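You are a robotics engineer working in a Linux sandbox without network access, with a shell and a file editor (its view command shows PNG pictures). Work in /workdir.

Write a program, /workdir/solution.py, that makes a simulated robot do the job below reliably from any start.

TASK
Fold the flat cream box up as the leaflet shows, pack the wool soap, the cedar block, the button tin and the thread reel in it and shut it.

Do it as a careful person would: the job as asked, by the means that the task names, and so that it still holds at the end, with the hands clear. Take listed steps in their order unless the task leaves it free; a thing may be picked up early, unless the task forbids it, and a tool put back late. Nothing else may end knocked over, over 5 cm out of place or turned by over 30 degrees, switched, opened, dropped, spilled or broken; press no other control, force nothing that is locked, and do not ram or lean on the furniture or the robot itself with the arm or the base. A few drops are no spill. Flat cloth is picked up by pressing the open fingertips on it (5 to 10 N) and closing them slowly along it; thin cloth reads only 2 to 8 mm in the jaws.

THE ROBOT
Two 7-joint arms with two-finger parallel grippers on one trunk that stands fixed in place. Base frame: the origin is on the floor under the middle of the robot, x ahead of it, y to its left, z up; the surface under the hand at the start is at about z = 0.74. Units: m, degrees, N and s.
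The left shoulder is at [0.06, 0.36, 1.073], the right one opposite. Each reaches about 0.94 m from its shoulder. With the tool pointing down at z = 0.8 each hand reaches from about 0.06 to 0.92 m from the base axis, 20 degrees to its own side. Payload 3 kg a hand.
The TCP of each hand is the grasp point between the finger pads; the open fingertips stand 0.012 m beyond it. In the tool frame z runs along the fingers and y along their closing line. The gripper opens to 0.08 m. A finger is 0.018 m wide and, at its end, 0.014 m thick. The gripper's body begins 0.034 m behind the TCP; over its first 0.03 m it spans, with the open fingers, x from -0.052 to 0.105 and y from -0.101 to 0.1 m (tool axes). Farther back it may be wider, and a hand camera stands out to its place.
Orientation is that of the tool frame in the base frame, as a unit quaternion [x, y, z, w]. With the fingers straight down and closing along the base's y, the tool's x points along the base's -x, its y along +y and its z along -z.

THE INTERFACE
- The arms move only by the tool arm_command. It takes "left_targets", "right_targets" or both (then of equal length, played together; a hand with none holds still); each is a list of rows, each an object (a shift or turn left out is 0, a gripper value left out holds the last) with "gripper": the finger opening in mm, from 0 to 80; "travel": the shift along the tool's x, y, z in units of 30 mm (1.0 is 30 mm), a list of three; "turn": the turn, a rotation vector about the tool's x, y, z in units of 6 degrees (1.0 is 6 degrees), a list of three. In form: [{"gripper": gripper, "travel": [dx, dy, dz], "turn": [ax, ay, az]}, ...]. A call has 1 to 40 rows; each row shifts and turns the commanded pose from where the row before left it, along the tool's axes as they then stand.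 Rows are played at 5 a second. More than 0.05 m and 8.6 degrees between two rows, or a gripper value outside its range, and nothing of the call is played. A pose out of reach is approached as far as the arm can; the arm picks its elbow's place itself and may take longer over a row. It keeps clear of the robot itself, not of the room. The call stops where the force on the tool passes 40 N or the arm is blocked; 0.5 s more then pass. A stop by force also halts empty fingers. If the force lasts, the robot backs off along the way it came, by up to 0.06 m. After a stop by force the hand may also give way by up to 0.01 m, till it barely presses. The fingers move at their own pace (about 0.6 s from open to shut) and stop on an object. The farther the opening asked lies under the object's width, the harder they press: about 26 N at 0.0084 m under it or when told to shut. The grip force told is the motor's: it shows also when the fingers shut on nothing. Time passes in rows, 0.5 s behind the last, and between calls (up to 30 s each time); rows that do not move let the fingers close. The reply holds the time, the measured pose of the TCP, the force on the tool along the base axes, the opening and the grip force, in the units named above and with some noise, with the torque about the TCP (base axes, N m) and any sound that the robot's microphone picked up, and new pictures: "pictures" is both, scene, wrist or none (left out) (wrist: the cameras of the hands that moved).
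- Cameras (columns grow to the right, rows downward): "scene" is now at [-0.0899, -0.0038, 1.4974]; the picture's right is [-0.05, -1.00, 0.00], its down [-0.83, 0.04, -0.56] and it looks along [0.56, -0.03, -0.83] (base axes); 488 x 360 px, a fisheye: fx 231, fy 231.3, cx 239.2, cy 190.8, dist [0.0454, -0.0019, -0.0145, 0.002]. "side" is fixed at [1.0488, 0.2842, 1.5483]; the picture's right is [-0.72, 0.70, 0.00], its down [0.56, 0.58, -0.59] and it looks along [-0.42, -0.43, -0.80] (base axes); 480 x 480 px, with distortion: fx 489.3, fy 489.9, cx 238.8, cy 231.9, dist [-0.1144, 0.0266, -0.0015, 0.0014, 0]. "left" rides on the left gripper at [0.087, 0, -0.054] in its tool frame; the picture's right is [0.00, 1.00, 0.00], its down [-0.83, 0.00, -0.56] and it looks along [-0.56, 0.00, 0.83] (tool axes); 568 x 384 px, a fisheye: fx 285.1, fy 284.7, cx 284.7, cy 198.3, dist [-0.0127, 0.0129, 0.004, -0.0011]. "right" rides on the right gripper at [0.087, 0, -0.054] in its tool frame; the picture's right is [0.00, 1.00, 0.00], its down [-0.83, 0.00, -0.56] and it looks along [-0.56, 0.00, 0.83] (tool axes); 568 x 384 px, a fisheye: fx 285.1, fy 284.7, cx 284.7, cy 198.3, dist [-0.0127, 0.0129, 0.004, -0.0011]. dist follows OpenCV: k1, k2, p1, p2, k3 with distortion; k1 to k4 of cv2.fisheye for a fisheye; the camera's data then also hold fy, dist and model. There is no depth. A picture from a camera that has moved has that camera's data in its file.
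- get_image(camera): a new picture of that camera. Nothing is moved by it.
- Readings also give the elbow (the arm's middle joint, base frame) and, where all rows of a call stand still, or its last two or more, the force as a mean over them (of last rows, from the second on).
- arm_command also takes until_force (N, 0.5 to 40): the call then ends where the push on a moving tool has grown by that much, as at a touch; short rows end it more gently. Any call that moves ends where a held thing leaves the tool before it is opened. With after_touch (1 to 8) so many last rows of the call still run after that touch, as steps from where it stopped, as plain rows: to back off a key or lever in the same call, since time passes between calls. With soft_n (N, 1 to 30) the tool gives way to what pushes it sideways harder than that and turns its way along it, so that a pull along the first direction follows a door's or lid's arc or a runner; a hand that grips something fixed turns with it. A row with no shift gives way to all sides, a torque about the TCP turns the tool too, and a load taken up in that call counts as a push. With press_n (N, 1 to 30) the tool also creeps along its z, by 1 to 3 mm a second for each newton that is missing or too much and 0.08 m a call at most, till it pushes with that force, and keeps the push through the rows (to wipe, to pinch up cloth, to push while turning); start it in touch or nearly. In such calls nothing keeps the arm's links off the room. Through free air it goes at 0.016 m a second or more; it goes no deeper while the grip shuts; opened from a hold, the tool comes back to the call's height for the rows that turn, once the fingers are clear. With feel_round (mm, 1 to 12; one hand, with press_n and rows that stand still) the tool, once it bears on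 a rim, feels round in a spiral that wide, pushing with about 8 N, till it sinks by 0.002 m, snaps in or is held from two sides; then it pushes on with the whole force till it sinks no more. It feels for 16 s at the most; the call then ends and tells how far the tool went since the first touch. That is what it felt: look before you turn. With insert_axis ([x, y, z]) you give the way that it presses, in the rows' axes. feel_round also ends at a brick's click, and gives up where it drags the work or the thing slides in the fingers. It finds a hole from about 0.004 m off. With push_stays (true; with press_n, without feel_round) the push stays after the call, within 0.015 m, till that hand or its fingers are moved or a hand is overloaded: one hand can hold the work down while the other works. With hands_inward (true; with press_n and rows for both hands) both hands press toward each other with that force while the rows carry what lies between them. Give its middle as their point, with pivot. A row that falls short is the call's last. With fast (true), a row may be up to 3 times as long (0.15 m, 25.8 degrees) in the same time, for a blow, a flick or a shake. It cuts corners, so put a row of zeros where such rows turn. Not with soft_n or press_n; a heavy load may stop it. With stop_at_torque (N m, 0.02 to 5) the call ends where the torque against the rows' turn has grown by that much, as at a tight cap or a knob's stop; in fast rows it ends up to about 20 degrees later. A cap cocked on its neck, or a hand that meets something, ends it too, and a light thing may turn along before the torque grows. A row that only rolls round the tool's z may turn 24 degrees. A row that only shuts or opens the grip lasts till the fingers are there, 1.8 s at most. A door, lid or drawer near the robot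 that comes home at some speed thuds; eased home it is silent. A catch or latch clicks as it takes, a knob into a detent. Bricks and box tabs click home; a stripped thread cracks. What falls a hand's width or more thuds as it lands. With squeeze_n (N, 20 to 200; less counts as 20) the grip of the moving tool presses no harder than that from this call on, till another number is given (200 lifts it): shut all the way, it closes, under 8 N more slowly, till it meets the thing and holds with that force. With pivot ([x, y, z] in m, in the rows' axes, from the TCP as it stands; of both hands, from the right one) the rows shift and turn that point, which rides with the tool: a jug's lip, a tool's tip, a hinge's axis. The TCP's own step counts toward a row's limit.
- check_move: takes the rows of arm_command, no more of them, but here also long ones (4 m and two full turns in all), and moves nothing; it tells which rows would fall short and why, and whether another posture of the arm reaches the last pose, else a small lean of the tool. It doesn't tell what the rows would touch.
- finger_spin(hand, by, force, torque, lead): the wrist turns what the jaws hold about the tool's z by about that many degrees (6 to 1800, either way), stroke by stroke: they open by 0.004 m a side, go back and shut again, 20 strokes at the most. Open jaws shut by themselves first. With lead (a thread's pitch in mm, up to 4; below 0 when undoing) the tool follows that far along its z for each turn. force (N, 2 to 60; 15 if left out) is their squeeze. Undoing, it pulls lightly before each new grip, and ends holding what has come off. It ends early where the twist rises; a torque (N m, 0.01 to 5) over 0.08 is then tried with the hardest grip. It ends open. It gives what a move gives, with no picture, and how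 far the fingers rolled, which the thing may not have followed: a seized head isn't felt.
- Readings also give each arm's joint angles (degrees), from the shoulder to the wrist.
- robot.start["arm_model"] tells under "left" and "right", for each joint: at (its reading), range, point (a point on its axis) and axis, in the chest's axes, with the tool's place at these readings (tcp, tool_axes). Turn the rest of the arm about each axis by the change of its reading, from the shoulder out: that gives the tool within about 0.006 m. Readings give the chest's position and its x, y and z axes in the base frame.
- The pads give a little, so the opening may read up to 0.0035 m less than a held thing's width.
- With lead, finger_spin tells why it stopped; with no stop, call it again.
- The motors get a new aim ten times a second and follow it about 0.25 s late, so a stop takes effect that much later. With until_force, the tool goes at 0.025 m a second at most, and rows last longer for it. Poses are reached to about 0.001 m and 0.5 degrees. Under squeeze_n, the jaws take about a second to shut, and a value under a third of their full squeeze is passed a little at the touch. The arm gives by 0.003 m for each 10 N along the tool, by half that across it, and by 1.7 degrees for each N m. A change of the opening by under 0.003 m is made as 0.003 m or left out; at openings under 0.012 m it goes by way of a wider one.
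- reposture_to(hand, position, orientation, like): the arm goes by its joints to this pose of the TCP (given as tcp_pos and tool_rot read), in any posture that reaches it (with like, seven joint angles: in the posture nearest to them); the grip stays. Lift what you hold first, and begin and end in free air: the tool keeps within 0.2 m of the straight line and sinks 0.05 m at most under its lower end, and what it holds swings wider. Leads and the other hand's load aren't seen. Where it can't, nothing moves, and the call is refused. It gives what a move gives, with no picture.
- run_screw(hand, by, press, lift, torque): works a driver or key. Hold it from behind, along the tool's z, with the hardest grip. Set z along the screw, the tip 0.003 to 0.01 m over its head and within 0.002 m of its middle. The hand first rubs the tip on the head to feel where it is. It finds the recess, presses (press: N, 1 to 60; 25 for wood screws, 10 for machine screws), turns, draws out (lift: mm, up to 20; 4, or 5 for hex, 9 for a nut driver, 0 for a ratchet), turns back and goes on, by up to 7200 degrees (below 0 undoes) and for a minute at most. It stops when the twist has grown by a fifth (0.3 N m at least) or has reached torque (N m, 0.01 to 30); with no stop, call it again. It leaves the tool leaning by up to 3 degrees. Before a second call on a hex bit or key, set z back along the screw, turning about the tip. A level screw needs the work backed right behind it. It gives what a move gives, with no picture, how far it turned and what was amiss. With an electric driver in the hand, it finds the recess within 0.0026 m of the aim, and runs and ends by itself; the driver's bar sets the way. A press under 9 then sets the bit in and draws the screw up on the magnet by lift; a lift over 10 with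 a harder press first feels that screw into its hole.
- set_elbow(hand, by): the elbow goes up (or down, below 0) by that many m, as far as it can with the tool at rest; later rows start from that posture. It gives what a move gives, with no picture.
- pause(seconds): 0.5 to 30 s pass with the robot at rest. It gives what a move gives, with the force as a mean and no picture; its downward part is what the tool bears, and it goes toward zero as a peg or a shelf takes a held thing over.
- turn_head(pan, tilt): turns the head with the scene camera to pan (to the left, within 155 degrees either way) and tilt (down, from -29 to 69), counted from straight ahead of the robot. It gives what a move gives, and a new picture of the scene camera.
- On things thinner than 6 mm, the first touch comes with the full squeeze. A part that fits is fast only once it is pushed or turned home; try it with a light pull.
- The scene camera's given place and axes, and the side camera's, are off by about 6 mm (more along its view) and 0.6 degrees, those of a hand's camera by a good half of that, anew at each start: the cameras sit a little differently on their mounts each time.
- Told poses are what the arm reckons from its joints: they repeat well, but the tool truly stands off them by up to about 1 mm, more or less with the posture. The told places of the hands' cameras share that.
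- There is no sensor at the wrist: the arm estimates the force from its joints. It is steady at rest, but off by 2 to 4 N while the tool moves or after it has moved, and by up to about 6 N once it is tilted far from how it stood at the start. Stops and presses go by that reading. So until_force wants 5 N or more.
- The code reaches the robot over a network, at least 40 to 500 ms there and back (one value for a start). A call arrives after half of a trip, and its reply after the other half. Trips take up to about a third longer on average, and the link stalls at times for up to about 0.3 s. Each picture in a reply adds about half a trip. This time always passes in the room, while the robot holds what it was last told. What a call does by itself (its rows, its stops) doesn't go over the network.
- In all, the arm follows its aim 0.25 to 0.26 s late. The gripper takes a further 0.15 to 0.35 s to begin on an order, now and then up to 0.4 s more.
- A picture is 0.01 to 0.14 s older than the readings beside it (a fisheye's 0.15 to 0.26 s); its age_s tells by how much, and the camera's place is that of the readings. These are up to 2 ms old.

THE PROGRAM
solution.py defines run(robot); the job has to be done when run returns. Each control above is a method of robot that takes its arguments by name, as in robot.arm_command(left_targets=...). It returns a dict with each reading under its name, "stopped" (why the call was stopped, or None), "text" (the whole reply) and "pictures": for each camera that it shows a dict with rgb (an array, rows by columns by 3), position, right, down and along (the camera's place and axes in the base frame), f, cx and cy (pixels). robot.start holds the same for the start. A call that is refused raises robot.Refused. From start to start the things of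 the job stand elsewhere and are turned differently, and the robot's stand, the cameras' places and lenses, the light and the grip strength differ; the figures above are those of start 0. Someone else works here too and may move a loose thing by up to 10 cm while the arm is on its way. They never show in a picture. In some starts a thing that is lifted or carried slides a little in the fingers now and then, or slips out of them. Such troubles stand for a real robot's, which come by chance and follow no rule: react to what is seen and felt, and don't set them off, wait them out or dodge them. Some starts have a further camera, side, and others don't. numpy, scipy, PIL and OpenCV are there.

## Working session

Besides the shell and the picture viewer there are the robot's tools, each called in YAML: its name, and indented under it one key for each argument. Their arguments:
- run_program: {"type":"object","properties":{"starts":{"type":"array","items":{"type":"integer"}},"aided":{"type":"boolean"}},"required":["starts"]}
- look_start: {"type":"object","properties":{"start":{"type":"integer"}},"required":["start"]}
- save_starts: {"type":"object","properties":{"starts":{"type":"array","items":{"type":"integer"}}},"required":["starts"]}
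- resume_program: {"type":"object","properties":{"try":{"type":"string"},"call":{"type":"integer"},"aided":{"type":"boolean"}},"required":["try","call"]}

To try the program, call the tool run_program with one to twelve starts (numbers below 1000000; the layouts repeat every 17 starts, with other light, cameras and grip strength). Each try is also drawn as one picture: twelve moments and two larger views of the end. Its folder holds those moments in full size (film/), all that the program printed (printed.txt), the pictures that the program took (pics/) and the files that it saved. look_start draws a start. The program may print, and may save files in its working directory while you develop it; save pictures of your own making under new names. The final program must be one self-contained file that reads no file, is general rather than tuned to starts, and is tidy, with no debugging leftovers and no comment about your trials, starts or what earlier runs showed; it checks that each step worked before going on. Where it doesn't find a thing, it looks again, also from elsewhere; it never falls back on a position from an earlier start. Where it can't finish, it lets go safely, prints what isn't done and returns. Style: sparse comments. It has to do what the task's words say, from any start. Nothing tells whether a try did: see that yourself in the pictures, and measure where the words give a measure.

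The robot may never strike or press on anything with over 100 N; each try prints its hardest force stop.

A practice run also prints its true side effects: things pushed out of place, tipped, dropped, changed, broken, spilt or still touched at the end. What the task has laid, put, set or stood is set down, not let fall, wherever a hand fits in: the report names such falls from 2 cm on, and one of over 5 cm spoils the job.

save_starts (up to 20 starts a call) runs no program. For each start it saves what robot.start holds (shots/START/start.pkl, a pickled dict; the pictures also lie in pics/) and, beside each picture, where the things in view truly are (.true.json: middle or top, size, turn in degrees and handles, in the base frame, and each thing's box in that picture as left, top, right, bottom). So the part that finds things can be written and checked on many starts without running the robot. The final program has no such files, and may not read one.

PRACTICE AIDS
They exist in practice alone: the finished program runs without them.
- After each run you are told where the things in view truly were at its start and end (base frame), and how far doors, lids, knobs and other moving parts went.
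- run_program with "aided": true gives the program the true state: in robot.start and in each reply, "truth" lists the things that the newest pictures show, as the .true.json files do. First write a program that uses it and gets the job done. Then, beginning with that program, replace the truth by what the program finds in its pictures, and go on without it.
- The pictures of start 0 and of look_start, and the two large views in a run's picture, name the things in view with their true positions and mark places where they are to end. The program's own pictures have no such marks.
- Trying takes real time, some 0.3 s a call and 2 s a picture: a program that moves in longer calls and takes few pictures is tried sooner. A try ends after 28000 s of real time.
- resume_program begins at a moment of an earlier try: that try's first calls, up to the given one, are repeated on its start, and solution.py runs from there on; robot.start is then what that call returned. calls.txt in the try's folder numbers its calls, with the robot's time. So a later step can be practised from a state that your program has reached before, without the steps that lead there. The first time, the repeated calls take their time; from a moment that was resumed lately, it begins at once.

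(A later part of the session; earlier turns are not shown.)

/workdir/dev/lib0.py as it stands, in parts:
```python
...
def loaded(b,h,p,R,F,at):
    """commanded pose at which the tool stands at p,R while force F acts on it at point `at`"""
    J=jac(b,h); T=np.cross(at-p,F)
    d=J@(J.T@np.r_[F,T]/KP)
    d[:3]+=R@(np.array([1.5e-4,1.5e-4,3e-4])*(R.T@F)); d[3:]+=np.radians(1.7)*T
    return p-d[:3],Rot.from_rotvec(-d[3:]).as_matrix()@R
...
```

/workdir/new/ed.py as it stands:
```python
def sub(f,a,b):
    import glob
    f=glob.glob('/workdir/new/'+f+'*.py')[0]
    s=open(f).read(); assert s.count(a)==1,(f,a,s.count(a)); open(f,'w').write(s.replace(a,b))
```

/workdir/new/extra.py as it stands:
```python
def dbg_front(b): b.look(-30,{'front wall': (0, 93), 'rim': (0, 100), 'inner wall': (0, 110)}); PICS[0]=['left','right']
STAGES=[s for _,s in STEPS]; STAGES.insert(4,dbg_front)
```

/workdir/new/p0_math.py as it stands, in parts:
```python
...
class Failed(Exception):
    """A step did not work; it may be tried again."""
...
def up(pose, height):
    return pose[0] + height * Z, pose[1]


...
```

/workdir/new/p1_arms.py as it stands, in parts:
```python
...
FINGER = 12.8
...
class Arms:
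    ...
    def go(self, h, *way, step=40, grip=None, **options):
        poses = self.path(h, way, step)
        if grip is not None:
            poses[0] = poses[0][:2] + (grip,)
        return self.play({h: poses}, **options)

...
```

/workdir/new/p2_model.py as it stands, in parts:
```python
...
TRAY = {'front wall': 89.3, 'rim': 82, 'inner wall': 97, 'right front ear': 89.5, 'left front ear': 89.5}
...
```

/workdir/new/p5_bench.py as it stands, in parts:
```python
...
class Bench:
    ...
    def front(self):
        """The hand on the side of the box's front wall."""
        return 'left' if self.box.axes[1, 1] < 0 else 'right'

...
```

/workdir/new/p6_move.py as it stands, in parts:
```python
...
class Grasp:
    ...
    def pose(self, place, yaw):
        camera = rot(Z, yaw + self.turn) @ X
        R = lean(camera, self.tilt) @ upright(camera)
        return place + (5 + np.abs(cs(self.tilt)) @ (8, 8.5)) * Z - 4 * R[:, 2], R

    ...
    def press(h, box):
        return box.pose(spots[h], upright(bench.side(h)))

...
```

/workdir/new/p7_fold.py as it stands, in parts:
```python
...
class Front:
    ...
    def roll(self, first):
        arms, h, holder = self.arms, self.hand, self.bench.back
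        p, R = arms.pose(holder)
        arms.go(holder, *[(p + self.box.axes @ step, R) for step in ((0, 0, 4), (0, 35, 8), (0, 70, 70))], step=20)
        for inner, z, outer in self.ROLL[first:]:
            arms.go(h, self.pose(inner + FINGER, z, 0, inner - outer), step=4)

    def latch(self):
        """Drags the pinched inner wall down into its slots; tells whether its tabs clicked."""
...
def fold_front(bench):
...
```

```bash
cd /workdir/new; cat p7_fold.py p8_shut.py
```

```text
# ---------------------------------------------------------------- folding

def wall_point(angle, radius):
    """(outward, up) of a point on the outer face of a panel folded up from the table."""
    c, s = cs(angle)
    return vec(radius * c + CARD / 2 * s, radius * s + CARD / 2 * (1 - c))


def outer_corner(R, direction, opening=0, x=0):
    """The tool point at the outer edge of the fingertip that lies toward direction."""
    return vec(x, (FINGER + opening / 2) * np.sign(R[:, 1] @ direction), TIP)


def toward_robot(box):
    return -X * np.sign(box.axes[0, 0])


def come_down(bench, h, pose, opening):
    """Brings a hand from its own end of the box to just above pose."""
    arms = bench.arms
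    arms.go(h, (pose[0] + bench.box.axes @ (20 * bench.side(h)) + 110 * Z, pose[1]), up(pose, 55), up(pose, 55), grip=opening)
    arms.settle([h])
    if arms.go(h, up(pose, 8), step=5, until_force=12):
        raise Failed('something is in the way')


def pin(bench, h, x, y, tilt, opening=80, force=26, against=0 * X):
    """Holds the card down with a leaning hand's fingertips."""
    arms, box, side = bench.arms, bench.box, bench.side(h)
    pose = box.pose(vec(x, y, CARD), lean(side, tilt) @ upright(side), vec(8, 0, TIP))
    come_down(bench, h, pose, opening)
    arms.go(h, arms.loaded(h, pose, force * Z), arms.loaded(h, pose, force * Z + box.axes @ against), step=5)
    if arms.force(h)[2] < 0.4 * force:
        raise Failed('the card is not under the fingers')


class Fold:
    """Folds a flat panel up: a finger's side lifts its edge by friction, then pushes it over from behind."""

    def __init__(self, bench, h, name, length, camera, places, leans=(14, 20), opening=0):
        self.bench, self.arms, self.box, self.hand = bench, bench.arms, bench.box, h
        panel = PANELS[NAMES.index(name)]
        self.hinge, self.out, self.length = panel.hinge * (1, 1, 0), panel.out, length
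        self.camera, self.places, self.leans, self.opening = camera, places, leans, opening
        self.corner = outer_corner(upright(camera), -self.out, opening, 8)
        self.shift = 0

    def pose(self, grip, point, tilt):
        tilt = min(tilt, 0.4 * tilt) if self.opening else tilt
        R = lean(self.out, tilt) @ lean(self.camera, self.leans[grip]) @ upright(self.camera)
        return self.box.pose(self.hinge + self.places[grip] + (point[0] + self.shift) * self.out + point[1] * Z, R, self.corner)

    def on_edge(self, grip, angle, tilt, push, drop=0, down=0):
        point = wall_point(angle, self.length) - drop * cs(90 - tilt)
        force = self.box.axes @ (vec(self.out, Z).T @ cs(angle)) * push + down * Z
        return self.arms.loaded(self.hand, self.pose(grip, point, tilt), force)

    def key_poses(self):
        return [self.pose(0, (self.length + 8, 0), -3), self.pose(0, (self.length + 4, 22), 6),
                self.pose(1, (self.length + 2, 20), 10), self.pose(1, wall_point(150, 0.72 * self.length), 0)]

    def feel_edge(self, pushes):
        arms, h = self.arms, self.hand
        start = self.pose(0, (self.length + 4, 0), -3)
        come_down(self.bench, h, start, self.opening)
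        arms.go(h, up(start, 2), arms.loaded(h, start, 3 * Z), step=5)
        for push in pushes:
            arms.go(h, self.on_edge(0, 0, -3, push, down=3), step=3)
            p, R = arms.pose(h)
            off = (self.box.local(p + R @ self.corner) - self.hinge) @ self.out - self.shift - self.length
            self.shift += off
            if push == pushes[-1] and off > -0.8:
                return
        raise Failed('the edge is not where it was seen')

    def lift(self, push):
        """Tells whether the edge stayed on the finger."""
        arms, h = self.arms, self.hand
        self.feel_edge((7, push, push, push))
        arms.go(h, *[self.on_edge(0, angle, np.interp(angle, [8, 42], [-3, 8]), push) for angle in range(4, 47, 6)])
        held = arms.lag(h) @ self.box.axes @ self.out > 2
        arms.go(h, self.pose(0, (self.length + 4, 22), 5), self.pose(1, (self.length + 6, 14), 0))
        return held

    def push_over(self, start, top, dwell):
        arms, h, length = self.arms, self.hand, self.length
        x, z = wall_point(start, length)
        drop = np.clip(z - 1, 0, 0.36 * length)
        behind, way = self.pose(1, (x + 6, z - drop), 0), []
        if np.linalg.norm(behind[0] - arms.aim[h][0]) > 25:
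            come_down(self.bench, h, behind, self.opening)
        arms.go(h, behind, behind, behind, self.on_edge(1, start, 0, 7, drop), step=3)
        for angle in np.arange(start, min(85, top), 7):
            way.append(self.on_edge(1, angle, np.interp(angle, [20, 45, 60, 90], [0, 10, 10, 0]),
                                    np.interp(angle, [35, 70], [9, 0]), np.interp(angle, [45, 75], [drop, 0.28 * length])))
        for angle in np.linspace(min(92, top), top, int(max(top - 92, 0) / 8) + 2):
            force = self.box.axes @ (vec(self.out, Z).T @ cs(angle - 90)) * np.interp(angle, [92, 140], [4, 8])
            way.append(arms.loaded(h, self.pose(1, wall_point(angle, 0.72 * length), 0), force))
        arms.go(h, *way, step=8)
        arms.wait(dwell)
        back = [self.pose(1, wall_point(angle, 0.72 * length), 0) for angle in np.linspace(top, 60, 6)]
        arms.go(h, *back, self.pose(1, (0.8 * length, 55), 0))


def persist(bench, what, focus, creases, done, action, tries=7):
    """Repeats an action till a look at the box shows that it has worked."""
    for count in range(tries + 1):
        if count or focus != bench.focus:
            bench.look(focus, creases if count else ())
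        if done(bench.box.angles):
            return
        if count < tries:
            attempt(bench, what, action, count)
    raise Failed(what + ' did not work')


def fold_panel(bench, name, focus, stances, goal, top=160, dwell=10, push=12):
    """stances gives the choice of (fold, pinning hand, where it pins, its opening)."""
    def room(stance):
        fold, holder, (x, y), _ = stance
        side = bench.side(holder)
        pinned = bench.box.pose(vec(x, y, CARD), lean(side, 21) @ upright(side))
        return min(leeway({fold.hand: pose, holder: pinned}) for pose in fold.key_poses())

    def action(count):
        fold, holder, (x, y), opening = max(stances(), key=room)
        angle = bench.box.angles[name]
        pin(bench, holder, x, y, 21, opening, 28, -4.5 * fold.out)
        if angle > 9 or fold.lift(push + min(count, 3)):
            fold.push_over(angle if angle > 9 else 15, top + 4 * (angle > goal - 15), dwell)

    ears = {child.name: (-36, 6) for child in PANELS if child.parent == name}
    persist(bench, 'folding the ' + name, focus, {name: (0, 108), **ears}, lambda angles: angles[name] > goal, action)


def fold_sides(bench):
    for s, side in SIDES.items():
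        def stances():
            return [(Fold(bench, h, side + ' side', SIDE_HEIGHT, bench.side(h), (12 * bench.side(h), 42 * bench.side(h))),
                     holder, (-14 * s, 50 * bench.side(holder)[1]), 80) for h, holder in (HANDS, HANDS[::-1])]

        fold_panel(bench, side + ' side', 0, stances, 82)


def sweep_ear(bench, h, s, top=155):
    """A fingertip swings the ear at this hand's end of a side wall round into the box."""
    arms, box, end = bench.arms, bench.box, bench.side(h)
    c, n = cs(box.angles[SIDES[s] + ' side'])
    along, inward = vec(s * c, 0, n), vec(-s * n, 0, c)

    def pose(angle, gap=0, height=None):
        ear, face = vec(end, inward).T @ cs(angle), vec(end, inward).T @ cs(angle + 90)
        radius = np.interp(angle, [-40, 0, 55, 90, 150], [24, 35, 35, 28, 30])
        radius -= vec(12, 8.5, 0) * np.clip(2 * face, -1, 1) @ ear
        point = s * SIDE_X * X + EAR_Y * end + 14 * along + radius * ear - (1.5 + gap + np.abs(face) @ (12, 8.5, 0)) * face
        point[2] = height or np.interp(angle, [40, 115], [8, 15])
        return box.pose(point, lean(s * X, np.interp(angle, [40, 80], [9, 0])) @ lean(end, 10) @ upright(end))

    come_down(bench, h, pose(-45, 6), 0)
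    arms.go(h, pose(-45, 6), *map(pose, np.linspace(-35, top, 15)), step=12)
    arms.wait(3)
    arms.go(h, *map(pose, np.linspace(top, 60, 5)), pose(60, height=65))


def straighten(bench, h, s):
    """Nudges a side wall upright."""
    end = bench.side(h)
    R, corner = lean(end, 10) @ upright(end), outer_corner(upright(end), -s * X, x=8)
    way = [(97, 60), (97, 29), (86, 29), (81, 29), (81, 29), (92, 29), (92, 60)]
    bench.arms.go(h, *[bench.box.pose(vec(s * x, 35 * end[1], z), R, corner) for x, z in way], step=12)


def fold_ears(bench):
    for end, h, holder, hold in ((' back ear', bench.back, bench.front, (-58, 14, 70)),
                                 (' front ear', bench.front, bench.back, (130, 12, 80))):
        def action(count):
            pin(bench, holder, 0, *hold, force=20)
            for s, side in SIDES.items():
                if bench.box.angles[side + end] < 80:
                    sweep_ear(bench, h, s, 155 + 3 * min(count, 2))
                    if h == bench.front:
                        straighten(bench, h, s)

        creases = {side + end: (-36, 120) for side in SIDES.values()}
        persist(bench, 'folding the ears', 0, {**{side + ' side': (72, 100) for side in SIDES.values()}, **creases},
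                lambda angles: min(angles[name] for name in creases) >= 80, action, 4)


class Front:
    """Raises the front wall by its far edge and rolls the inner wall over the ears into its slots."""

    LENGTH = FRONT_HEIGHT + RIM_WIDTH + INNER_HEIGHT
    OPENING = 44
    BEND = ((-132.2, 42.4, 0), (-121.6, 49.8, 0), (-106.9, 55.6, 0), (-98, 60.9, 0), (-86.6, 64.9, 3),
            (-75.3, 67, 6), (-65.6, 66.9, 6), (-55.6, 64.9, 5), (-48.5, 61.4, 4))
    ROLL = ((-51, 54, -92), (-46, 47, -85), (-43, 41, -80), (-42, 33, -76), (-42, 26, -73), (-42, 19, -70),
            (-42, 13, -70), (-42, 8, -70), (-47, 8, -69), (-52, 8, -68), (-57, 8, -67), (-60, 8, -65))
    GATHER = ((-90, 26, 28, 50), (-82, 29, 20, 43), (-78, 30, 14, 37))

    def __init__(self, bench):
        self.bench, self.arms, self.box, self.hand = bench, bench.arms, bench.box, bench.front
        self.R, self.shift = upright(toward_robot(self.box)), 1.7

    def pose(self, y, z, tilt=0, opening=OPENING):
        return self.box.pose(vec(0, y, z), lean(-Y, tilt) @ self.R, outer_corner(self.R, Y, opening)) + (opening,)

    def on_edge(self, angle, tilt, push, down=0, drop=0):
        x, z = wall_point(angle, self.LENGTH)
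        force = self.box.axes @ (vec(-Y, Z).T @ cs(angle)) * push + down * Z
        return self.arms.loaded(self.hand, self.pose(FRONT_Y - x - self.shift, z - drop, tilt), force)

    def edge(self):
        R, t = self.box.frames()[NAMES.index('inner wall')]
        return self.box.local(R @ vec(0, FRONT_Y - self.LENGTH, 0) + t)[1:]

    def lift(self):
        arms, h = self.arms, self.hand
        start = self.pose(FRONT_Y - self.LENGTH - 5, 0, -3)
        come_down(self.bench, h, start, self.OPENING)
        arms.go(h, up(start, 2), arms.loaded(h, start, 3 * Z), step=5)
        for _ in range(3):
            arms.go(h, self.on_edge(0, -3, 7, down=3), step=3)
            p, R = arms.pose(h)
            edge = self.box.local(p + R @ outer_corner(self.R, Y, arms.opening(h)))[1]
            off = FRONT_Y - self.LENGTH - self.shift - edge
            self.shift += off
            if off > -0.8:
                break
        arms.go(h, *[self.on_edge(angle, np.interp(angle, [5, 40], [-3, 10]), np.interp(angle, [20, 45], [7, 5]))
                     for angle in range(4, 45, 5)])
        arms.go(h, self.pose(-155, 45, 3))

    def bend(self):
        arms, h, (y, z) = self.arms, self.hand, self.edge()
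        start, angle = self.pose(y - 6, max(z - 5, 0.5)), np.degrees(np.arctan2(z, FRONT_Y - y))
        come_down(self.bench, h, start, self.OPENING)
        arms.go(h, start, *[self.on_edge(a, 0, 5, drop=5) for a in np.linspace(max(angle, 4), max(angle, 27), 4)], step=8)
        arms.go(h, *[self.pose(*point) for point in self.BEND], step=5)

    def gather(self):
        """Raises a wall that has sprung back half rolled: the outer finger lifts it, the inner one bears on it."""
        x, z = wall_point(min(self.box.angles['front wall'], 50), FRONT_HEIGHT)
        way = [self.box.pose(vec(0, y, height), lean(-Y, tilt) @ self.R, outer_corner(self.R, -Y, opening - 2 * FINGER)) + (opening,)
               for y, height, tilt, opening in ((FRONT_Y - x - 9, max(z - 8, 1), 32, 58),) + self.GATHER]
        come_down(self.bench, self.hand, way[0], way[0][2])
        for pose in way:
            self.arms.go(self.hand, pose, step=4)

    def roll(self, first):
        arms, h, holder = self.arms, self.hand, self.bench.back
        p, R = arms.pose(holder)
        arms.go(holder, *[(p + self.box.axes @ step, R) for step in ((0, 0, 4), (0, 35, 8), (0, 70, 70))], step=20)
        for inner, z, outer in self.ROLL[first:]:
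            arms.go(h, self.pose(inner + FINGER, z, 0, inner - outer), step=4)

    def latch(self):
        """Drags the pinched inner wall down into its slots; tells whether its tabs clicked."""
        arms, h = self.arms, self.hand
        pinch = arms.aim[h]
        for force in (12, 20, 26, 31):
            arms.go(h, arms.loaded(h, up(pinch, -4), force * Z), step=3)
            clicked = 'click' in arms.reply['text']
            if clicked:
                break
        arms.go(h, up(pinch, -5), step=4)
        arms.go(h, arms.aim[h], grip=60)
        arms.go(h, up(pinch, 62), step=10)
        return clicked

    def press(self):
        arms, h, rim = self.arms, self.hand, self.box.pose(vec(0, -63, 43), self.R)
        come_down(self.bench, h, up(rim, 3), 0)
        arms.go(h, arms.loaded(h, rim, 14 * Z), step=3)


def fold_front(bench):
    def action(count):
        front, angles = Front(bench), bench.box.angles
        pin(bench, bench.back, 0, 52, 24, 0, 24)
        if front.edge()[1] < 5 and angles['front wall'] < 30:
            return front.lift()
        if angles['rim'] + angles['inner wall'] < 70:
            front.bend()
            front.roll(0)
        else:
            front.gather()
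            front.roll(3)
        if not front.latch():
            front.press()

    def rolled(angles):
        return angles['front wall'] > 84 and angles['front wall'] + angles['rim'] + angles['inner wall'] > 262

    creases = {'front wall': (0, 93), 'rim': (0, 100), 'inner wall': (0, 110)}
    persist(bench, 'rolling the front wall', -30, creases, rolled, action, 8)
    bench.box.angles.update(TRAY)


def fold_wings(bench):
    for s, side in SIDES.items():
        def stances():
            return [(Fold(bench, bench.back, side + ' wing', WING_HEIGHT, Y, (187 * Y, 200 * Y)), bench.front, (-14 * s, 126), 80)]

        fold_panel(bench, side + ' wing', 150, stances, 90)


def fold_flap(bench):
    """The flap is left well short of square, so that it springs against the front wall when tucked in."""
    def stances():
        near = toward_robot(bench.box)
        fold = Fold(bench, bench.back, 'flap', FLAP_HEIGHT, near, (54 * near, 54 * near), (12, 12), 70)
        return [(fold, bench.front, (-14 * near[0], 148), 50)]

    fold_panel(bench, 'flap', 150, stances, 44, 96, 0.5, 14)


# ---------------------------------------------------------------- packing and shutting

def lid_point(back, lid, along_lid, flap=None, along_flap=0):
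    """(y, z) of a point on the outer face of the lid, or of its flap."""
    point = vec(BACK_Y, CARD / 2) + 39.8 * cs(back) + along_lid * cs(back + lid)
    if flap is None:
        return point + CARD / 2 * cs(back + lid - 90)
    return point + along_flap * cs(back + lid + flap) + CARD / 2 * cs(back + lid + flap - 90)


class Lid:
    """The back hand works the lid while the front hand holds the box down by its rim."""

    OPENING, TILT = 60, 30
    OVER = ((5, 105), (15, 100), (25, 95), (35, 88), (45, 80), (54, 74))

    def __init__(self, bench):
        self.bench, self.arms, self.box = bench, bench.arms, bench.box
        self.hand, self.holder = bench.back, bench.front
        self.R = upright(toward_robot(self.box))
        self.rim = self.box.pose(vec(0, -66.5, 42), lean(-Y, 40) @ upright(-Y), vec(8.5, 0, TIP))

    def hold(self):
        come_down(self.bench, self.holder, self.rim, 70)
        self.arms.go(self.holder, self.arms.loaded(self.holder, self.rim, 20 * Z), step=4)
        if self.arms.force(self.holder)[2] < 11:
            raise Failed('the rim is not under the fingers')

    def on_flap(self, angle, out=0, height=14):
        tilt = np.interp(angle, [0, 25, 90], [15, 12, -32])
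        point = vec(BACK_Y, CARD / 2) + 161.5 * cs(angle) + height * cs(90 - tilt) + out * cs(-tilt)
        return self.box.pose(vec(0, *point), lean(Y, tilt) @ self.R)

    def raise_back(self):
        """Swings the lid up by its flap and holds it there till the back wall's crease has set."""
        arms, h, start = self.arms, self.hand, max(self.box.angles['back wall'], 0)
        self.hold()
        come_down(self.bench, h, self.on_flap(start, 6, 24), 44)
        arms.go(h, self.on_flap(start, 6, 16), self.on_flap(start) + (24,), self.on_flap(start) + (0,), step=12)
        arms.go(h, *map(self.on_flap, np.arange(90, start, -4)[::-1]))
        arms.wait(8)
        arms.go(h, *map(self.on_flap, range(86, 49, -4)))
        arms.go(h, self.on_flap(50), grip=50)
        arms.go(h, self.on_flap(50, 0, 70), step=15)

    def behind(self, point, opening, inner=False):
        """The back hand with the outer or inner edge of its forward fingertip at (y, z)."""
        corner = outer_corner(self.R, -Y, opening - 2 * FINGER * inner)
        return self.box.pose(vec(0, *point), lean(Y, self.TILT) @ self.R, corner) + (opening,)

    def astride(self, lid, back=68):
        """One finger holds the back wall upright, and the other bears on the lid."""
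        inner = 90 - lid <= self.TILT
        y = back - (self.OPENING + FINGER * (not inner)) * cs(self.TILT)[0]
        c, s = cs(90 - lid)
        return self.behind((y, 41.3 + (CARD / 2 + (BACK_Y - y) * s) / c), self.OPENING, inner)

    def before(self, point, tilt=26):
        return self.box.pose(vec(0, *point), lean(-Y, tilt) @ upright(-Y), vec(-8.5, 0, TIP))

    def tuck(self, lid, flap, along, ahead):
        return self.before(lid_point(90, lid, 121, flap, along) + (ahead, 0))

    def bring_over(self):
        arms, h, back, lid = self.arms, self.hand, self.box.angles['back wall'], self.box.angles['lid']
        self.hold()
        if lid < 60:
            arms.go(h, up(self.behind(lid_point(back, lid, 215), 0), 30), self.behind(lid_point(back - 7, lid, 175), 0))
            along = np.interp(lid, *zip(*self.OVER))
            arms.go(h, *[self.behind(lid_point(angle, lid, along), 0) for angle in np.linspace(back - 7, 85, 6)], step=20)
            arms.go(h, *[self.behind(lid_point(90, max(angle, lid), min(along, radius)), self.OPENING)
                         for angle, radius in self.OVER], step=12)
        else:
            come_down(self.bench, h, self.astride(lid - 4, 76), self.OPENING)
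        arms.go(h, self.astride(max(lid, 58), 71), self.astride(max(lid, 63), 70), step=5)
        if arms.force(self.holder)[2] < 11:
            raise Failed('the box slid from under the fingers')

    def tuck_in(self):
        """The front hand keeps the flap bent while the lid comes down, till its tip is inside the box."""
        arms, h, holder = self.arms, self.hand, self.holder
        start = max(60, self.box.angles['lid'] - 3)
        along = np.interp(start, [60, 77, 80], [18, 14, 11])
        arms.go(holder, up(self.rim, 2), self.before((-85, 58), 40), self.before((-90, 220 - 2 * start), 28), step=12)
        arms.go(holder, *[self.tuck(start, flap, along, ahead)
                          for flap, ahead in ((40, 0), (55, 0), (70, 0), (85, 1), (95, 2), (100, 3.5))], step=6)
        for lid, lead, along in ((65, 2.5, 17), (70, 3, 16), (74, 3.5, 15), (77, 4, 14), (80, 4.5, 11)):
            if lid > start:
                arms.play({h: line(arms.aim[h], self.astride(lid + lead), 1.5),
                           holder: line(arms.aim[holder], self.tuck(lid, 100, along, 4), 3)})
        arms.go(holder, self.before((-60, 54)), self.before((-85, 62), 30), step=4)

    def press(self):
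        arms, h = self.arms, self.hand
        arms.go(h, self.astride(88), self.astride(93), step=2)
        arms.wait(10)
        arms.go(h, self.astride(90, 71), self.astride(80, 74), step=2)
        arms.go(h, up(arms.aim[h], 80), step=8)


def raise_back_wall(bench):
    persist(bench, 'raising the back wall', 40, {'back wall': (0, 93)}, lambda angles: angles['back wall'] > 38,
            lambda count: Lid(bench).raise_back(), 4)


def is_packed(box, thing):
    x, y, _ = box.local(thing.corners(thing.yaw) + thing.place).T
    return np.abs(x).max() < 71 and -48 < y.min() and y.max() < 59


def pack_thing(bench, thing):
    box = bench.box
    x, y, _ = box.axes.T
    cameras = {bench.front: [-y], bench.back: []} if thing.round else dict.fromkeys(HANDS, (x, -x))
    plan = plan_carry(bench, thing, box.world(thing.slot), cameras)
    if plan:
        return carry(bench, thing, box.world(thing.slot), *plan)
    beside = box.world((np.sign(box.local(thing.place)[0]) * 170, -20, 0))
    blocked = distance_from(paint(box.corners() + [zone(box, 135, -100, 250)]))
    blocked[np.linalg.norm(GRID[..., :2] - thing.place[:2], axis=2) < 30] = 0
    set_aside(bench, thing, blocked, beside)


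def pack(bench):
    for _ in range(20):
        left = [thing for thing in bench.things if not is_packed(bench.box, thing)]
        if not left:
            return
        attempt(bench, 'packing the ' + left[0].name, pack_thing, bench, left[0])
        bench.look(40)
    raise Failed('the %s is not in the box' % left[0].name)


def shut(bench):
    def action(count):
        lid = Lid(bench)
        lid.bring_over()
        if bench.box.angles['back wall'] + bench.box.angles['lid'] < 171:
            lid.tuck_in()
        lid.press()

    persist(bench, 'shutting the lid', 40, {'back wall': (0, 93), 'lid': (0, 96)},
            lambda angles: angles['back wall'] > 82 and angles['back wall'] + angles['lid'] > 177, action, 4)


# ---------------------------------------------------------------- the job

STEPS = (('finding the box and the things', Bench.survey), ('laying the blank out', arrange),
         ('the side walls', fold_sides), ('the ears', fold_ears), ('the front wall', fold_front),
         ("the lid's wings", fold_wings), ("the lid's flap", fold_flap), ('the back wall', raise_back_wall),
         ('packing', pack), ('shutting the lid', shut))


def run(robot):
    bench = Bench(robot)
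    for done, (_, step) in enumerate(STEPS):
        try:
            step(bench)
        except (Failed, robot.Refused) as trouble:
            print('Stopped: %s. Not done: %s.' % (trouble, ', '.join(name for name, _ in STEPS[done:])))
            break
    try:
        ease_off(bench)
        bench.fly(IDLE)
    except (Failed, robot.Refused) as trouble:
        print('The hands could not be drawn back: %s' % trouble)
```

```bash
cd /workdir/new; echo 'STAGES=[s for _,s in STEPS]' > extra.py; ls ../runs/095_*/state*; ./bld 095_start17 158 fold_front fold_front 2>&1 | tail -1; sed -i 's#{a\[0\]}_\*/#{a[0]}*/#' bld; ./bld 095_start17 158 fold_front fold_front; ls ../runs | tail -5
```

```text
../runs/095_start17/state_120.pkl
../runs/095_start17/state_158.pkl
../runs/095_start17/state_208.pkl
../runs/095_start17/state_22.pkl
../runs/095_start17/state_69.pkl
../runs/095_start21/state_126.pkl
../runs/095_start21/state_164.pkl
../runs/095_start21/state_22.pkl
../runs/095_start21/state_85.pkl
IndexError: list index out of range
094_start17
094_start21
095_start17
095_start21
096_start17
```

resume_program:
  try: "095_start17"
  call: 158
  aided: true

```text
start 17: the program ran to its end; ended at 683 s after 251 calls; force stops 0; side effects: none; picture: runs/097_start17/film.png
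truly, at the start (base frame, m): flat cream box middle [0.593, -0.021, 0.741], turned -175.0 degrees; wool soap middle [0.826, 0.025, 0.749], turned -48.0 degrees; flat cream box inside top [0.593, -0.022, 0.743], turned -175.0 degrees; cedar block middle [0.783, -0.215, 0.749], turned -140.0 degrees; button tin middle [0.395, -0.03, 0.749], turned 49.0 degrees; thread reel middle [0.446, -0.148, 0.75], turned 32.0 degrees; flat cream box right lid wing middle [0.518, -0.198, 0.741], turned to 0.0 degrees (shut 90.0, open 0.0); flat cream box lid flap middle [0.615, -0.264, 0.741], turned to 0.0 degrees (shut 90.0, open 0.0); flat cream box lid middle [0.608, -0.187, 0.741], turned to -0.0 degrees (shut 90.0, open 0.0); flat cream box right back ear middle [0.501, -0.115, 0.741], turned to 0.0 degrees (shut 90.0, open 0.0); flat cream box inner wall middle [0.581, 0.11, 0.741], turned to 0.0 degrees (shut 90.0, open 0.0); flat cream box wall top middle [0.583, 0.088, 0.741], turned to -0.0 degrees (shut 90.0, open 0.0); box leaflet middle [0.661, -0.431, 0.873], turned -180.0 degrees; flat cream box back wall middle [0.601, -0.107, 0.741], turned to -0.0 degrees (shut 90.0, open 0.0); flat cream box left front ear middle [0.686, 0.075, 0.741], turned to -0.0 degrees (shut 90.0, open 0.0); flat cream box front wall middle [0.585, 0.065, 0.741], turned to -0.0 degrees (shut 90.0, open 0.0)
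truly, at the end (base frame, m): flat cream box middle [0.582, 0.018, 0.742], turned -177.0 degrees; wool soap middle [0.826, 0.025, 0.749], turned -48.0 degrees; flat cream box inside top [0.582, 0.016, 0.743], turned -177.0 degrees; cedar block middle [0.783, -0.215, 0.749], turned -140.0 degrees; button tin middle [0.381, -0.033, 0.749], turned 49.0 degrees; thread reel middle [0.444, -0.197, 0.75], turned 32.0 degrees; flat cream box wall top middle [0.578, 0.082, 0.781], turned to 84.4 degrees (shut 90.0, open 0.0); flat cream box right back ear middle [0.526, -0.049, 0.761], turned to 89.2 degrees (shut 90.0, open 0.0); flat cream box left back ear middle [0.645, -0.042, 0.761], turned to 87.8 degrees (shut 90.0, open 0.0); flat cream box front wall middle [0.578, 0.085, 0.761], turned to 89.2 degrees (shut 90.0, open 0.0); flat cream box inner wall middle [0.578, 0.078, 0.762], turned to 94.5 degrees (shut 90.0, open 0.0); flat cream box back wall middle [0.587, -0.068, 0.742], turned to -0.1 degrees (shut 90.0, open 0.0); flat cream box right front ear middle [0.521, 0.078, 0.761], turned to 89.5 degrees (shut 90.0, open 0.0); flat cream box left front ear middle [0.636, 0.085, 0.762], turned to 89.5 degrees (shut 90.0, open 0.0); flat cream box right side middle [0.5, 0.013, 0.761], turned to 90.1 degrees (shut 90.0, open 0.0); flat cream box left side middle [0.664, 0.023, 0.761], turned to 88.6 degrees (shut 90.0, open 0.0)
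truly, parts that move: flat cream box right lid wing turns from 90 (shut) to 0 (open) degrees: 0 at the start, 0 to 0.1 on the way, 0.1 at the end; flat cream box lid flap turns from 90 (shut) to 0 (open) degrees: 0 at the start, 0 to 0 on the way, 0 at the end; flat cream box lid turns from 90 (shut) to 0 (open) degrees: -0 at the start, -0.1 to -0 on the way, 0 at the end; flat cream box right back ear turns from 90 (shut) to 0 (open) degrees: 0 at the start, -49.7 to 156.8 on the way, 89.2 at the end; flat cream box inner wall turns from 90 (shut) to 0 (open) degrees: 0 at the start, -0.4 to 106.5 on the way, 94.5 at the end; flat cream box wall top turns from 90 (shut) to 0 (open) degrees: -0 at the start, -0.8 to 98.5 on the way, 84.4 at the end; flat cream box back wall turns from 90 (shut) to 0 (open) degrees: -0 at the start, -0.1 to 0.1 on the way, -0.1 at the end; flat cream box left front ear turns from 90 (shut) to 0 (open) degrees: -0 at the start, -27.9 to 157.2 on the way, 89.5 at the end
```

```bash
cd /workdir/new; ./lg; cat $(ls -dt ../runs/*|head -1)/trace.txt | tail -32
```

```text
=== runs/097_start17
  look 162 ag=0.78 at [577.   59.6 740. ] 180.3 err [0.  0.6] 0.3
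  look 176 ag=0.80 at [577.8  59.8 740. ] 180.4 err [-0.2 -0.2] 0.4 front=13(12) rim=-1(0) inner=-1(0)
   NOTE 197 heard: click, click
  look 205 ag=0.78 at [578.3  59.4 740. ] 180.6 err [-0.7  0.4] 0.6 front=88(89) rim=94(80) inner=75(98)
  look 239 ag=0.76 at [578.8  58.1 740. ] 180.7 err [-0.2  0.1] -0.3 front=89(89) rim=95(81) inner=68(98)
  look 273 ag=0.65 at [579.5  48.6 740. ] 181.6 err [-0.5  2.6] 0.6 front=89(89) rim=39(82) inner=100(97)
  look 307 ag=0.76 at [580.5  40.6 740. ] 182.1 err [-0.5  0.6] 0.1 front=89(89) rim=95(83) inner=73(96)
  look 341 ag=0.62 at [581.4  31.9 740. ] 182.7 err [-0.6  2.9] -0.3 front=89(89) rim=70(83) inner=85(96)
  look 375 ag=0.75 at [580.5  29.  740. ] 183.2 err [-0.5  1. ] 0.2 front=89(89) rim=99(84) inner=70(95)
  look 409 ag=0.49 at [580.8  24.  740. ] 183.6 err [-1.2  6. ] 0.6 front=92(89) rim=24(84) inner=36(94)
  look 409 ag=0.75 at [581.3  18.2 740. ] 183.5 err [-0.7  0.2] 0.5 front=88(89) rim=97(84) inner=72(94)
Traceback (most recent call last):
  File "solution.py", line 1626, in drive
    f(b); mark(b,f.__name__)
    ~^^^
  File "solution.py", line 1386, in fold_front
    persist(bench, 'rolling the front wall', -30, creases, rolled, action, 8)
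    ~~~~~~~^^^^^^^^^^^^^^^^^^^^^^^^^^^^^^^^^^^^^^^^^^^^^^^^^^^^^^^^^^^^^^^^^^
  File "solution.py", line 1205, in persist
    raise Failed(what + ' did not work')
<run_path>.Failed: rolling the front wall did not work
22:08:41
376 633 come_down<pin R[0 43.7 60.9] lag[0 -1 -0.4] F[-1 1 1] g0 e-367
377 636 come_down<pin R[-0.3 44.9 14.4] lag[-0.3 0.2 0.1] F[-1 -1 2] g0 e-359
378 637 pin<action R[-0.2 44.8 6.3] lag[-1.9 0.3 9.2] F[4 2 20] g0 e-358
379 641 come_down<gather L[0.3 -78.2 92.5] lag[0.4 -1 -0.2] F[-1 -1 1] g58 r F[3 2 20] e-357
380 644 come_down<gather L[0.3 -76.5 45.6] lag[0.4 0.7 -0.1] F[-1 1 0] g58 r F[3 2 20] e-357
381 645 gather<action L[-0.3 -77.1 37.9] lag[-0.3 0.1 0.2] F[0 -1 2] g58 r F[3 2 20] e-357
382 646 gather<action L[0 -68.4 37.5] lag[0.1 -0.4 -0.2] F[0 0 1] g50 r F[3 1 20] e-357
383 647 gather<action L[0 -61.2 36.6] lag[0 0.6 0.3] F[-1 -1 1] g43 r F[2 1 19] e-357
384 648 gather<action L[0.2 -59.8 34.7] lag[0.2 0.3 0.2] F[-3 0 0] g37 r F[3 2 20] e-357
385 650 roll<action R[-1 115.5 76.2] lag[-0.6 0.8 -0.1] F[-1 0 -0] g0 e-415
386 652 roll<action L[-0.4 -59.2 33.1] lag[-0.4 -0.2 0.1] F[-1 0 0] g34 e-415
387 654 roll<action L[-0.2 -57.4 26 ] lag[-0.2 0.1 0 ] F[-1 1 -1] g31 e-415
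388 655 roll<action L[0.2 -55.4 19.1] lag[0.2 0.6 0.1] F[-1 -2 -0] g28 e-415
389 656 roll<action L[0.4 -55.4 12.8] lag[0.4 0.6 -0.2] F[0 -1 1] g28 e-415
390 657 roll<action L[0.1 -55.3 8 ] lag[0.1 0.7 0 ] F[0 0 1] g28 e-415
391 658 roll<action L[-0.1 -57.7 8.2] lag[0 0.3 0.2] F[0 0 0] g22 e-415
392 659 roll<action L[-0.3 -59.6 8 ] lag[-0.2 0.4 0 ] F[0 0 2] g16 e-415
393 661 roll<action L[-0.7 -61.7 8 ] lag[-0.7 0.4 0 ] F[1 -1 1] g10 e-415
394 662 roll<action L[-0.2 -61.7 8.1] lag[-0.2 0.8 0.1] F[0 -1 1] g10 e-415
395 663 latch<action L[-0.3 -61.7 7.8] lag[-1.2 1.2 8.5] F[3 -1 19] g10 e-415
396 664 latch<action L[-0.4 -61.6 6.6] lag[-1.9 1.6 10.5] F[3 -3 24] g10 e-415
397 665 latch<action L[-0.6 -61.9 4.6] lag[-2.6 1.6 10.8] F[0 -2 26] g10 e-415
398 666 latch<action L[-0.6 -61.7 3.5] lag[-2.9 2 11.7] F[2 -1 27] g10 e-415
399 667 latch<action L[-0.2 -62 3.5] lag[-0.2 0.5 0.5] F[-1 0 5] g10 e-415
400 668 latch<action L[-0.3 -62.1 3.4] lag[-0.3 0.3 0.4] F[-1 -3 5] g59 e-415
401 670 latch<action L[0.1 -61.5 69.6] lag[0.2 1 -0.4] F[-3 2 -1] g60 e-415
402 672 come_down<press L[0.1 -61.8 101.1] lag[0.1 1.2 0.1] F[-2 1 -0] g0 e-415
403 675 come_down<press L[-0.4 -63.2 54.5] lag[-0.3 -0.2 0.5] F[0 -1 1] g0 e-415
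404 677 press<action L[0.3 -63.2 41.8] lag[-0.6 0.3 4.3] F[0 -1 12] g0 e-415
405 678 ease_off<attempt L[0.5 -64.1 45.6] lag[0.2 -0.8 -0.2] F[-1 1 0] g0 R[-0.8 115.4 80.8] lag[0.1 0.3 0.5] F[-1 0 1] g0 e-416
406 679 fly<look L[1.4 -63 138.5] lag[1.1 0.2 0.5] F[-1 0 0] g0 R[-1.6 116.3 139.4] lag[-0.6 1.2 0.3] F[-1 1 1] g0 e-421
407 683 fly<look L[0.9 -130.3 173.5] lag[1 -0.2 0.5] F[-2 -1 -1] g80 R[0.2 70.6 173.3] lag[0.2 0.6 0.3] F[0 1 -0] g80 e-333
```

```bash
cd /workdir/new; python3 - <<'E'
from ed import sub
sub('p7',"GATHER = ((-90, 26, 28, 50), (-82, 29, 20, 43), (-78, 30, 14, 37))","GATHER = ((-85, 27, 32, 50), (-76, 29, 32, 42), (-71, 29, 30, 34), (-71, 28, 18, 28))")
sub('p7',"front.roll(3)","front.roll(5)")
sub('p7',"""            arms.go(h, self.pose(inner + FINGER, z, 0, inner - outer), step=4)
""","""            arms.go(h, self.pose(inner + FINGER, z, 0, inner - outer), step=4)
            if arms.force(h)[2] > 20:
                arms.go(h, up(arms.pose(h), 2), grip=60)
                raise Failed('the inner wall has caught on something')
""")
sub('p7',"""        pinch = arms.aim[h]
        for force in (12, 20, 26, 31):
            arms.go(h, arms.loaded(h, up(pinch, -4), force * Z), step=3)
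            clicked = 'click' in arms.reply['text']
            if clicked:
                break
""","""        pinch, clicks = arms.aim[h], 0
        for force in (12, 20, 26):
            clicks += arms.reply['text'].count('click')
            if clicks < 2:
                arms.go(h, arms.loaded(h, up(pinch, -4), force * Z), step=3)
""")
sub('p7',"        return clicked\n","        return clicks >= 2\n")
sub('p7',"""        if not front.latch():
            front.press()

    def rolled(angles):
        return angles['front wall'] > 84 and angles['front wall'] + angles['rim'] + angles['inner wall'] > 262

""","""        if not front.latch():
            front.press()
        angles.update(TRAY)

""")
sub('p7',"creases, rolled, action, 8)","creases, lambda angles: angles['front wall'] > 84, action, 8)")
sub('p7',"def fold_front(bench):\n",'def fold_front(bench):\n    """The front wall stays upright only once the tabs hold it."""\n')
E
./bld 095_start17 208 fold_front fold_front; grep -n "roll<\|latch<" ../runs/097_start17/trace.txt | head -18
```

```text
21:184 337 roll<action R[-0.6 114.3 76.2] lag[-0.4 0 -0.4] F[-1 0 1] g0 e-353
22:185 338 roll<action L[-0.1 -71.2 55 ] lag[0 0.3 1 ] F[-2 -2 3] g41 e-353
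23:186 339 roll<action L[-0.3 -65 47.8] lag[-0.2 0.5 0.8] F[-3 -2 5] g41 e-353
24:187 341 roll<action L[-0.4 -61.8 42.5] lag[-0.4 -0.3 1.5] F[-2 -3 5] g36 e-353
25:188 342 roll<action L[-0.7 -59.6 35.1] lag[-0.7 -0.6 2.1] F[-2 -1 8] g33 e-353
26:189 343 roll<action L[-1 -57.1 29.2] lag[-0.9 0.5 3.2] F[-2 0 7] g30 e-353
27:190 345 roll<action L[-0.9 -56 22.5] lag[-0.9 0 3.5] F[-2 -1 9] g28 e-353
28:191 346 roll<action L[-1 -57 15.9] lag[-1 -0.9 2.9] F[-3 -3 9] g28 e-353
29:192 347 roll<action L[-1 -57.7 10.1] lag[-1 -1.6 2.1] F[-3 -3 6] g28 e-353
30:193 348 roll<action L[-0.2 -58.8 9.3] lag[-0.2 -0.8 1.3] F[-2 -1 7] g24 e-353
31:194 350 roll<action L[-0.4 -60.8 9.3] lag[-0.4 -0.7 1.3] F[0 -2 7] g18 e-353
32:195 351 roll<action L[-0.7 -62.5 9.2] lag[-0.7 -0.5 1.2] F[-2 0 4] g11 e-353
33:196 352 roll<action L[-0.1 -63.7 8.4] lag[-0.1 -1.1 0.4] F[-1 1 1] g10 e-353
34:197 353 latch<action L[-0.3 -63.5 8.2] lag[-1.2 -0.5 9 ] F[4 -2 21] g10 e-353
35:198 354 latch<action L[-0.8 -63.2 8 ] lag[-0.8 -0.6 5 ] F[3 0 13] g10 e-353
36:199 356 latch<action L[-0.8 -63.2 7.9] lag[-0.8 -0.7 4.9] F[-1 2 0] g60 e-353
37:200 358 latch<action L[-0.3 -63.6 69.5] lag[-0.2 -1.1 -0.5] F[-3 -2 -1] g60 e-353
50:215 385 roll<action R[0.3 113.5 75.2] lag[0 -0.2 -1.1] F[-1 0 1] g0 e-365
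```

resume_program:
  try: "095_start17"
  call: 208
  aided: true

```text
start 17: the program ran to its end; ended at 453 s after 52 calls; force stops 0; side effects: none; picture: runs/098_start17/film.png
truly, at the start (base frame, m): flat cream box middle [0.593, -0.021, 0.741], turned -175.0 degrees; wool soap middle [0.826, 0.025, 0.749], turned -48.0 degrees; flat cream box inside top [0.593, -0.022, 0.743], turned -175.0 degrees; cedar block middle [0.783, -0.215, 0.749], turned -140.0 degrees; button tin middle [0.395, -0.03, 0.749], turned 49.0 degrees; thread reel middle [0.446, -0.148, 0.75], turned 32.0 degrees; flat cream box right lid wing middle [0.518, -0.198, 0.741], turned to 0.0 degrees (shut 90.0, open 0.0); flat cream box lid flap middle [0.615, -0.264, 0.741], turned to 0.0 degrees (shut 90.0, open 0.0); flat cream box lid middle [0.608, -0.187, 0.741], turned to -0.0 degrees (shut 90.0, open 0.0); flat cream box right back ear middle [0.501, -0.115, 0.741], turned to 0.0 degrees (shut 90.0, open 0.0); flat cream box inner wall middle [0.581, 0.11, 0.741], turned to 0.0 degrees (shut 90.0, open 0.0); flat cream box wall top middle [0.583, 0.088, 0.741], turned to -0.0 degrees (shut 90.0, open 0.0); box leaflet middle [0.661, -0.431, 0.873], turned -180.0 degrees; flat cream box back wall middle [0.601, -0.107, 0.741], turned to -0.0 degrees (shut 90.0, open 0.0); flat cream box left front ear middle [0.686, 0.075, 0.741], turned to -0.0 degrees (shut 90.0, open 0.0); flat cream box front wall middle [0.585, 0.065, 0.741], turned to -0.0 degrees (shut 90.0, open 0.0)
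truly, at the end (base frame, m): flat cream box middle [0.58, 0.055, 0.742], turned -179.0 degrees; wool soap middle [0.826, 0.025, 0.749], turned -48.0 degrees; flat cream box inside top [0.58, 0.053, 0.743], turned -179.0 degrees; cedar block middle [0.783, -0.215, 0.749], turned -140.0 degrees; button tin middle [0.381, -0.033, 0.749], turned 49.0 degrees; thread reel middle [0.444, -0.197, 0.75], turned 32.0 degrees; flat cream box wall top middle [0.579, 0.118, 0.781], turned to 80.9 degrees (shut 90.0, open 0.0); flat cream box left back ear middle [0.64, -0.009, 0.761], turned to 87.9 degrees (shut 90.0, open 0.0); flat cream box right back ear middle [0.521, -0.009, 0.761], turned to 89.3 degrees (shut 90.0, open 0.0); flat cream box front wall middle [0.579, 0.122, 0.761], turned to 89.3 degrees (shut 90.0, open 0.0); flat cream box inner wall middle [0.579, 0.115, 0.762], turned to 97.9 degrees (shut 90.0, open 0.0); flat cream box back wall middle [0.58, -0.031, 0.742], turned to -0.0 degrees (shut 90.0, open 0.0); flat cream box left front ear middle [0.637, 0.119, 0.762], turned to 89.5 degrees (shut 90.0, open 0.0); flat cream box left side middle [0.662, 0.056, 0.761], turned to 88.5 degrees (shut 90.0, open 0.0); flat cream box right side middle [0.498, 0.054, 0.761], turned to 90.0 degrees (shut 90.0, open 0.0); flat cream box lid middle [0.581, -0.112, 0.742], turned to 0.0 degrees (shut 90.0, open 0.0)
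truly, parts that move: flat cream box right lid wing turns from 90 (shut) to 0 (open) degrees: 0 at the start, 0 to 0 on the way, 0 at the end; flat cream box lid flap turns from 90 (shut) to 0 (open) degrees: 0 at the start, 0 to 0 on the way, 0 at the end; flat cream box lid turns from 90 (shut) to 0 (open) degrees: -0 at the start, -0.2 to 0.3 on the way, 0 at the end; flat cream box right back ear turns from 90 (shut) to 0 (open) degrees: 0 at the start, 0 to 89.4 on the way, 89.3 at the end; flat cream box inner wall turns from 90 (shut) to 0 (open) degrees: 0 at the start, 0 to 107.2 on the way, 97.9 at the end; flat cream box wall top turns from 90 (shut) to 0 (open) degrees: -0 at the start, -0 to 80.9 on the way, 80.9 at the end; flat cream box back wall turns from 90 (shut) to 0 (open) degrees: -0 at the start, -0.5 to 1 on the way, -0 at the end; flat cream box left front ear turns from 90 (shut) to 0 (open) degrees: -0 at the start, -0 to 89.5 on the way, 89.5 at the end
```

```bash
cd /workdir/new; ./lg; grep "gather\|roll\|latch" $(ls -dt ../runs/*|head -1)/trace.txt | head -24
```

```text
=== runs/098_start17
  look 212 ag=0.61 at [578.9  54.7 740. ] 180.6 err [-0.1  0.7] -0.4 front=0(49) rim=0(56) inner=0(57)
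  look 228 ag=0.76 at [579.9  55.4 740. ] 180.7 err [-0.1  0.4] -0.3 front=49(49) rim=83(56) inner=28(57)
   NOTE 249 heard: click, click
  look 260 ag=0.77 at [579.2  55.  740. ] 180.7 err [-0.8 -0. ] -0.3 front=89(89) rim=96(81) inner=71(98)
## fold_front call 260 t 452.9
22:11:06
232 412 come_down<gather L[-0.7 -77.2 92.3] lag[-0.7 0.3 -0.1] F[-2 1 4] g58 r F[3 2 22] e-305
233 414 come_down<gather L[0.7 -77.3 45.3] lag[0.7 0.2 -0.1] F[-1 -4 2] g58 r F[2 2 22] e-305
234 415 gather<action L[1 -77.4 37.1] lag[1 0.1 -0.3] F[0 -2 2] g58 r F[2 2 22] e-305
235 417 gather<action L[0.7 -63.8 40 ] lag[0.7 0 -0.2] F[-1 -1 2] g50 r F[2 2 22] e-305
236 418 gather<action L[0.8 -58.9 40 ] lag[0.8 -0.7 -0.1] F[-3 -3 2] g42 r F[2 2 22] e-305
237 419 gather<action L[0.8 -57 36.8] lag[0.9 -0.7 -0.7] F[-1 -2 0] g34 r F[2 2 22] e-305
238 421 gather<action L[0.5 -58.1 32.4] lag[0.5 -0.4 0.1] F[0 -1 0] g28 r F[1 2 22] e-305
239 424 roll<action R[-0.9 114.1 75.7] lag[-0.3 0.1 -0.8] F[-1 -2 0] g0 e-358
240 425 roll<action L[0.3 -56.6 19.1] lag[0.4 -0.5 0.1] F[-3 -2 2] g28 e-358
241 426 roll<action L[0.1 -56.1 13.9] lag[0.2 0 0.9] F[-2 0 2] g28 e-358
242 427 roll<action L[0 -56.4 8.5] lag[0.1 -0.3 0.5] F[-1 -2 3] g28 e-358
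243 428 roll<action L[0.2 -58.7 7.8] lag[0.2 -0.6 -0.2] F[-2 0 2] g22 e-358
244 430 roll<action L[0.3 -60 7.7] lag[0.3 0 -0.3] F[-1 0 1] g15 e-358
245 431 roll<action L[-0.2 -62.1 7.4] lag[-0.2 -0.1 -0.6] F[-1 2 2] g10 e-358
246 432 roll<action L[-0.1 -62.9 7.5] lag[0 -0.4 -0.5] F[0 1 1] g9 e-358
247 433 latch<action L[0.5 -63.1 6.1] lag[-0.5 0 7 ] F[3 -2 16] g9 e-358
248 434 latch<action L[0.4 -63 6 ] lag[-1.3 0.3 10.1] F[6 -2 23] g9 e-358
249 436 latch<action L[0.1 -62.9 4.4] lag[-2.1 0.7 10.9] F[3 0 26] g10 e-358
250 437 latch<action L[0.1 -62.8 4.4] lag[0.2 -0.3 1.4] F[0 1 8] g10 e-358
251 439 latch<action L[0.3 -62.9 4.3] lag[0.4 -0.5 1.3] F[-1 2 3] g60 e-358
252 441 latch<action L[0.5 -63.1 69.9] lag[0.6 -0.7 -0.1] F[-2 0 -0] g60 e-358
```

```bash
cd /workdir/new; python3 - <<'E'
from ed import sub
sub('p7',"""        pinch, clicks = arms.aim[h], 0
        for force in (12, 20, 26):
            clicks += arms.reply['text'].count('click')
            if clicks < 2:
                arms.go(h, arms.loaded(h, up(pinch, -4), force * Z), step=3)
""","""        pinch, clicks = arms.aim[h], arms.reply['text'].count('click')
        for force in (12, 20, 26, 30):
            if clicks < 2:
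                arms.go(h, arms.loaded(h, up(pinch, -4), force * Z), step=3)
                clicks += arms.reply['text'].count('click')
""")
E
./bld
```

```text
(no output)
```

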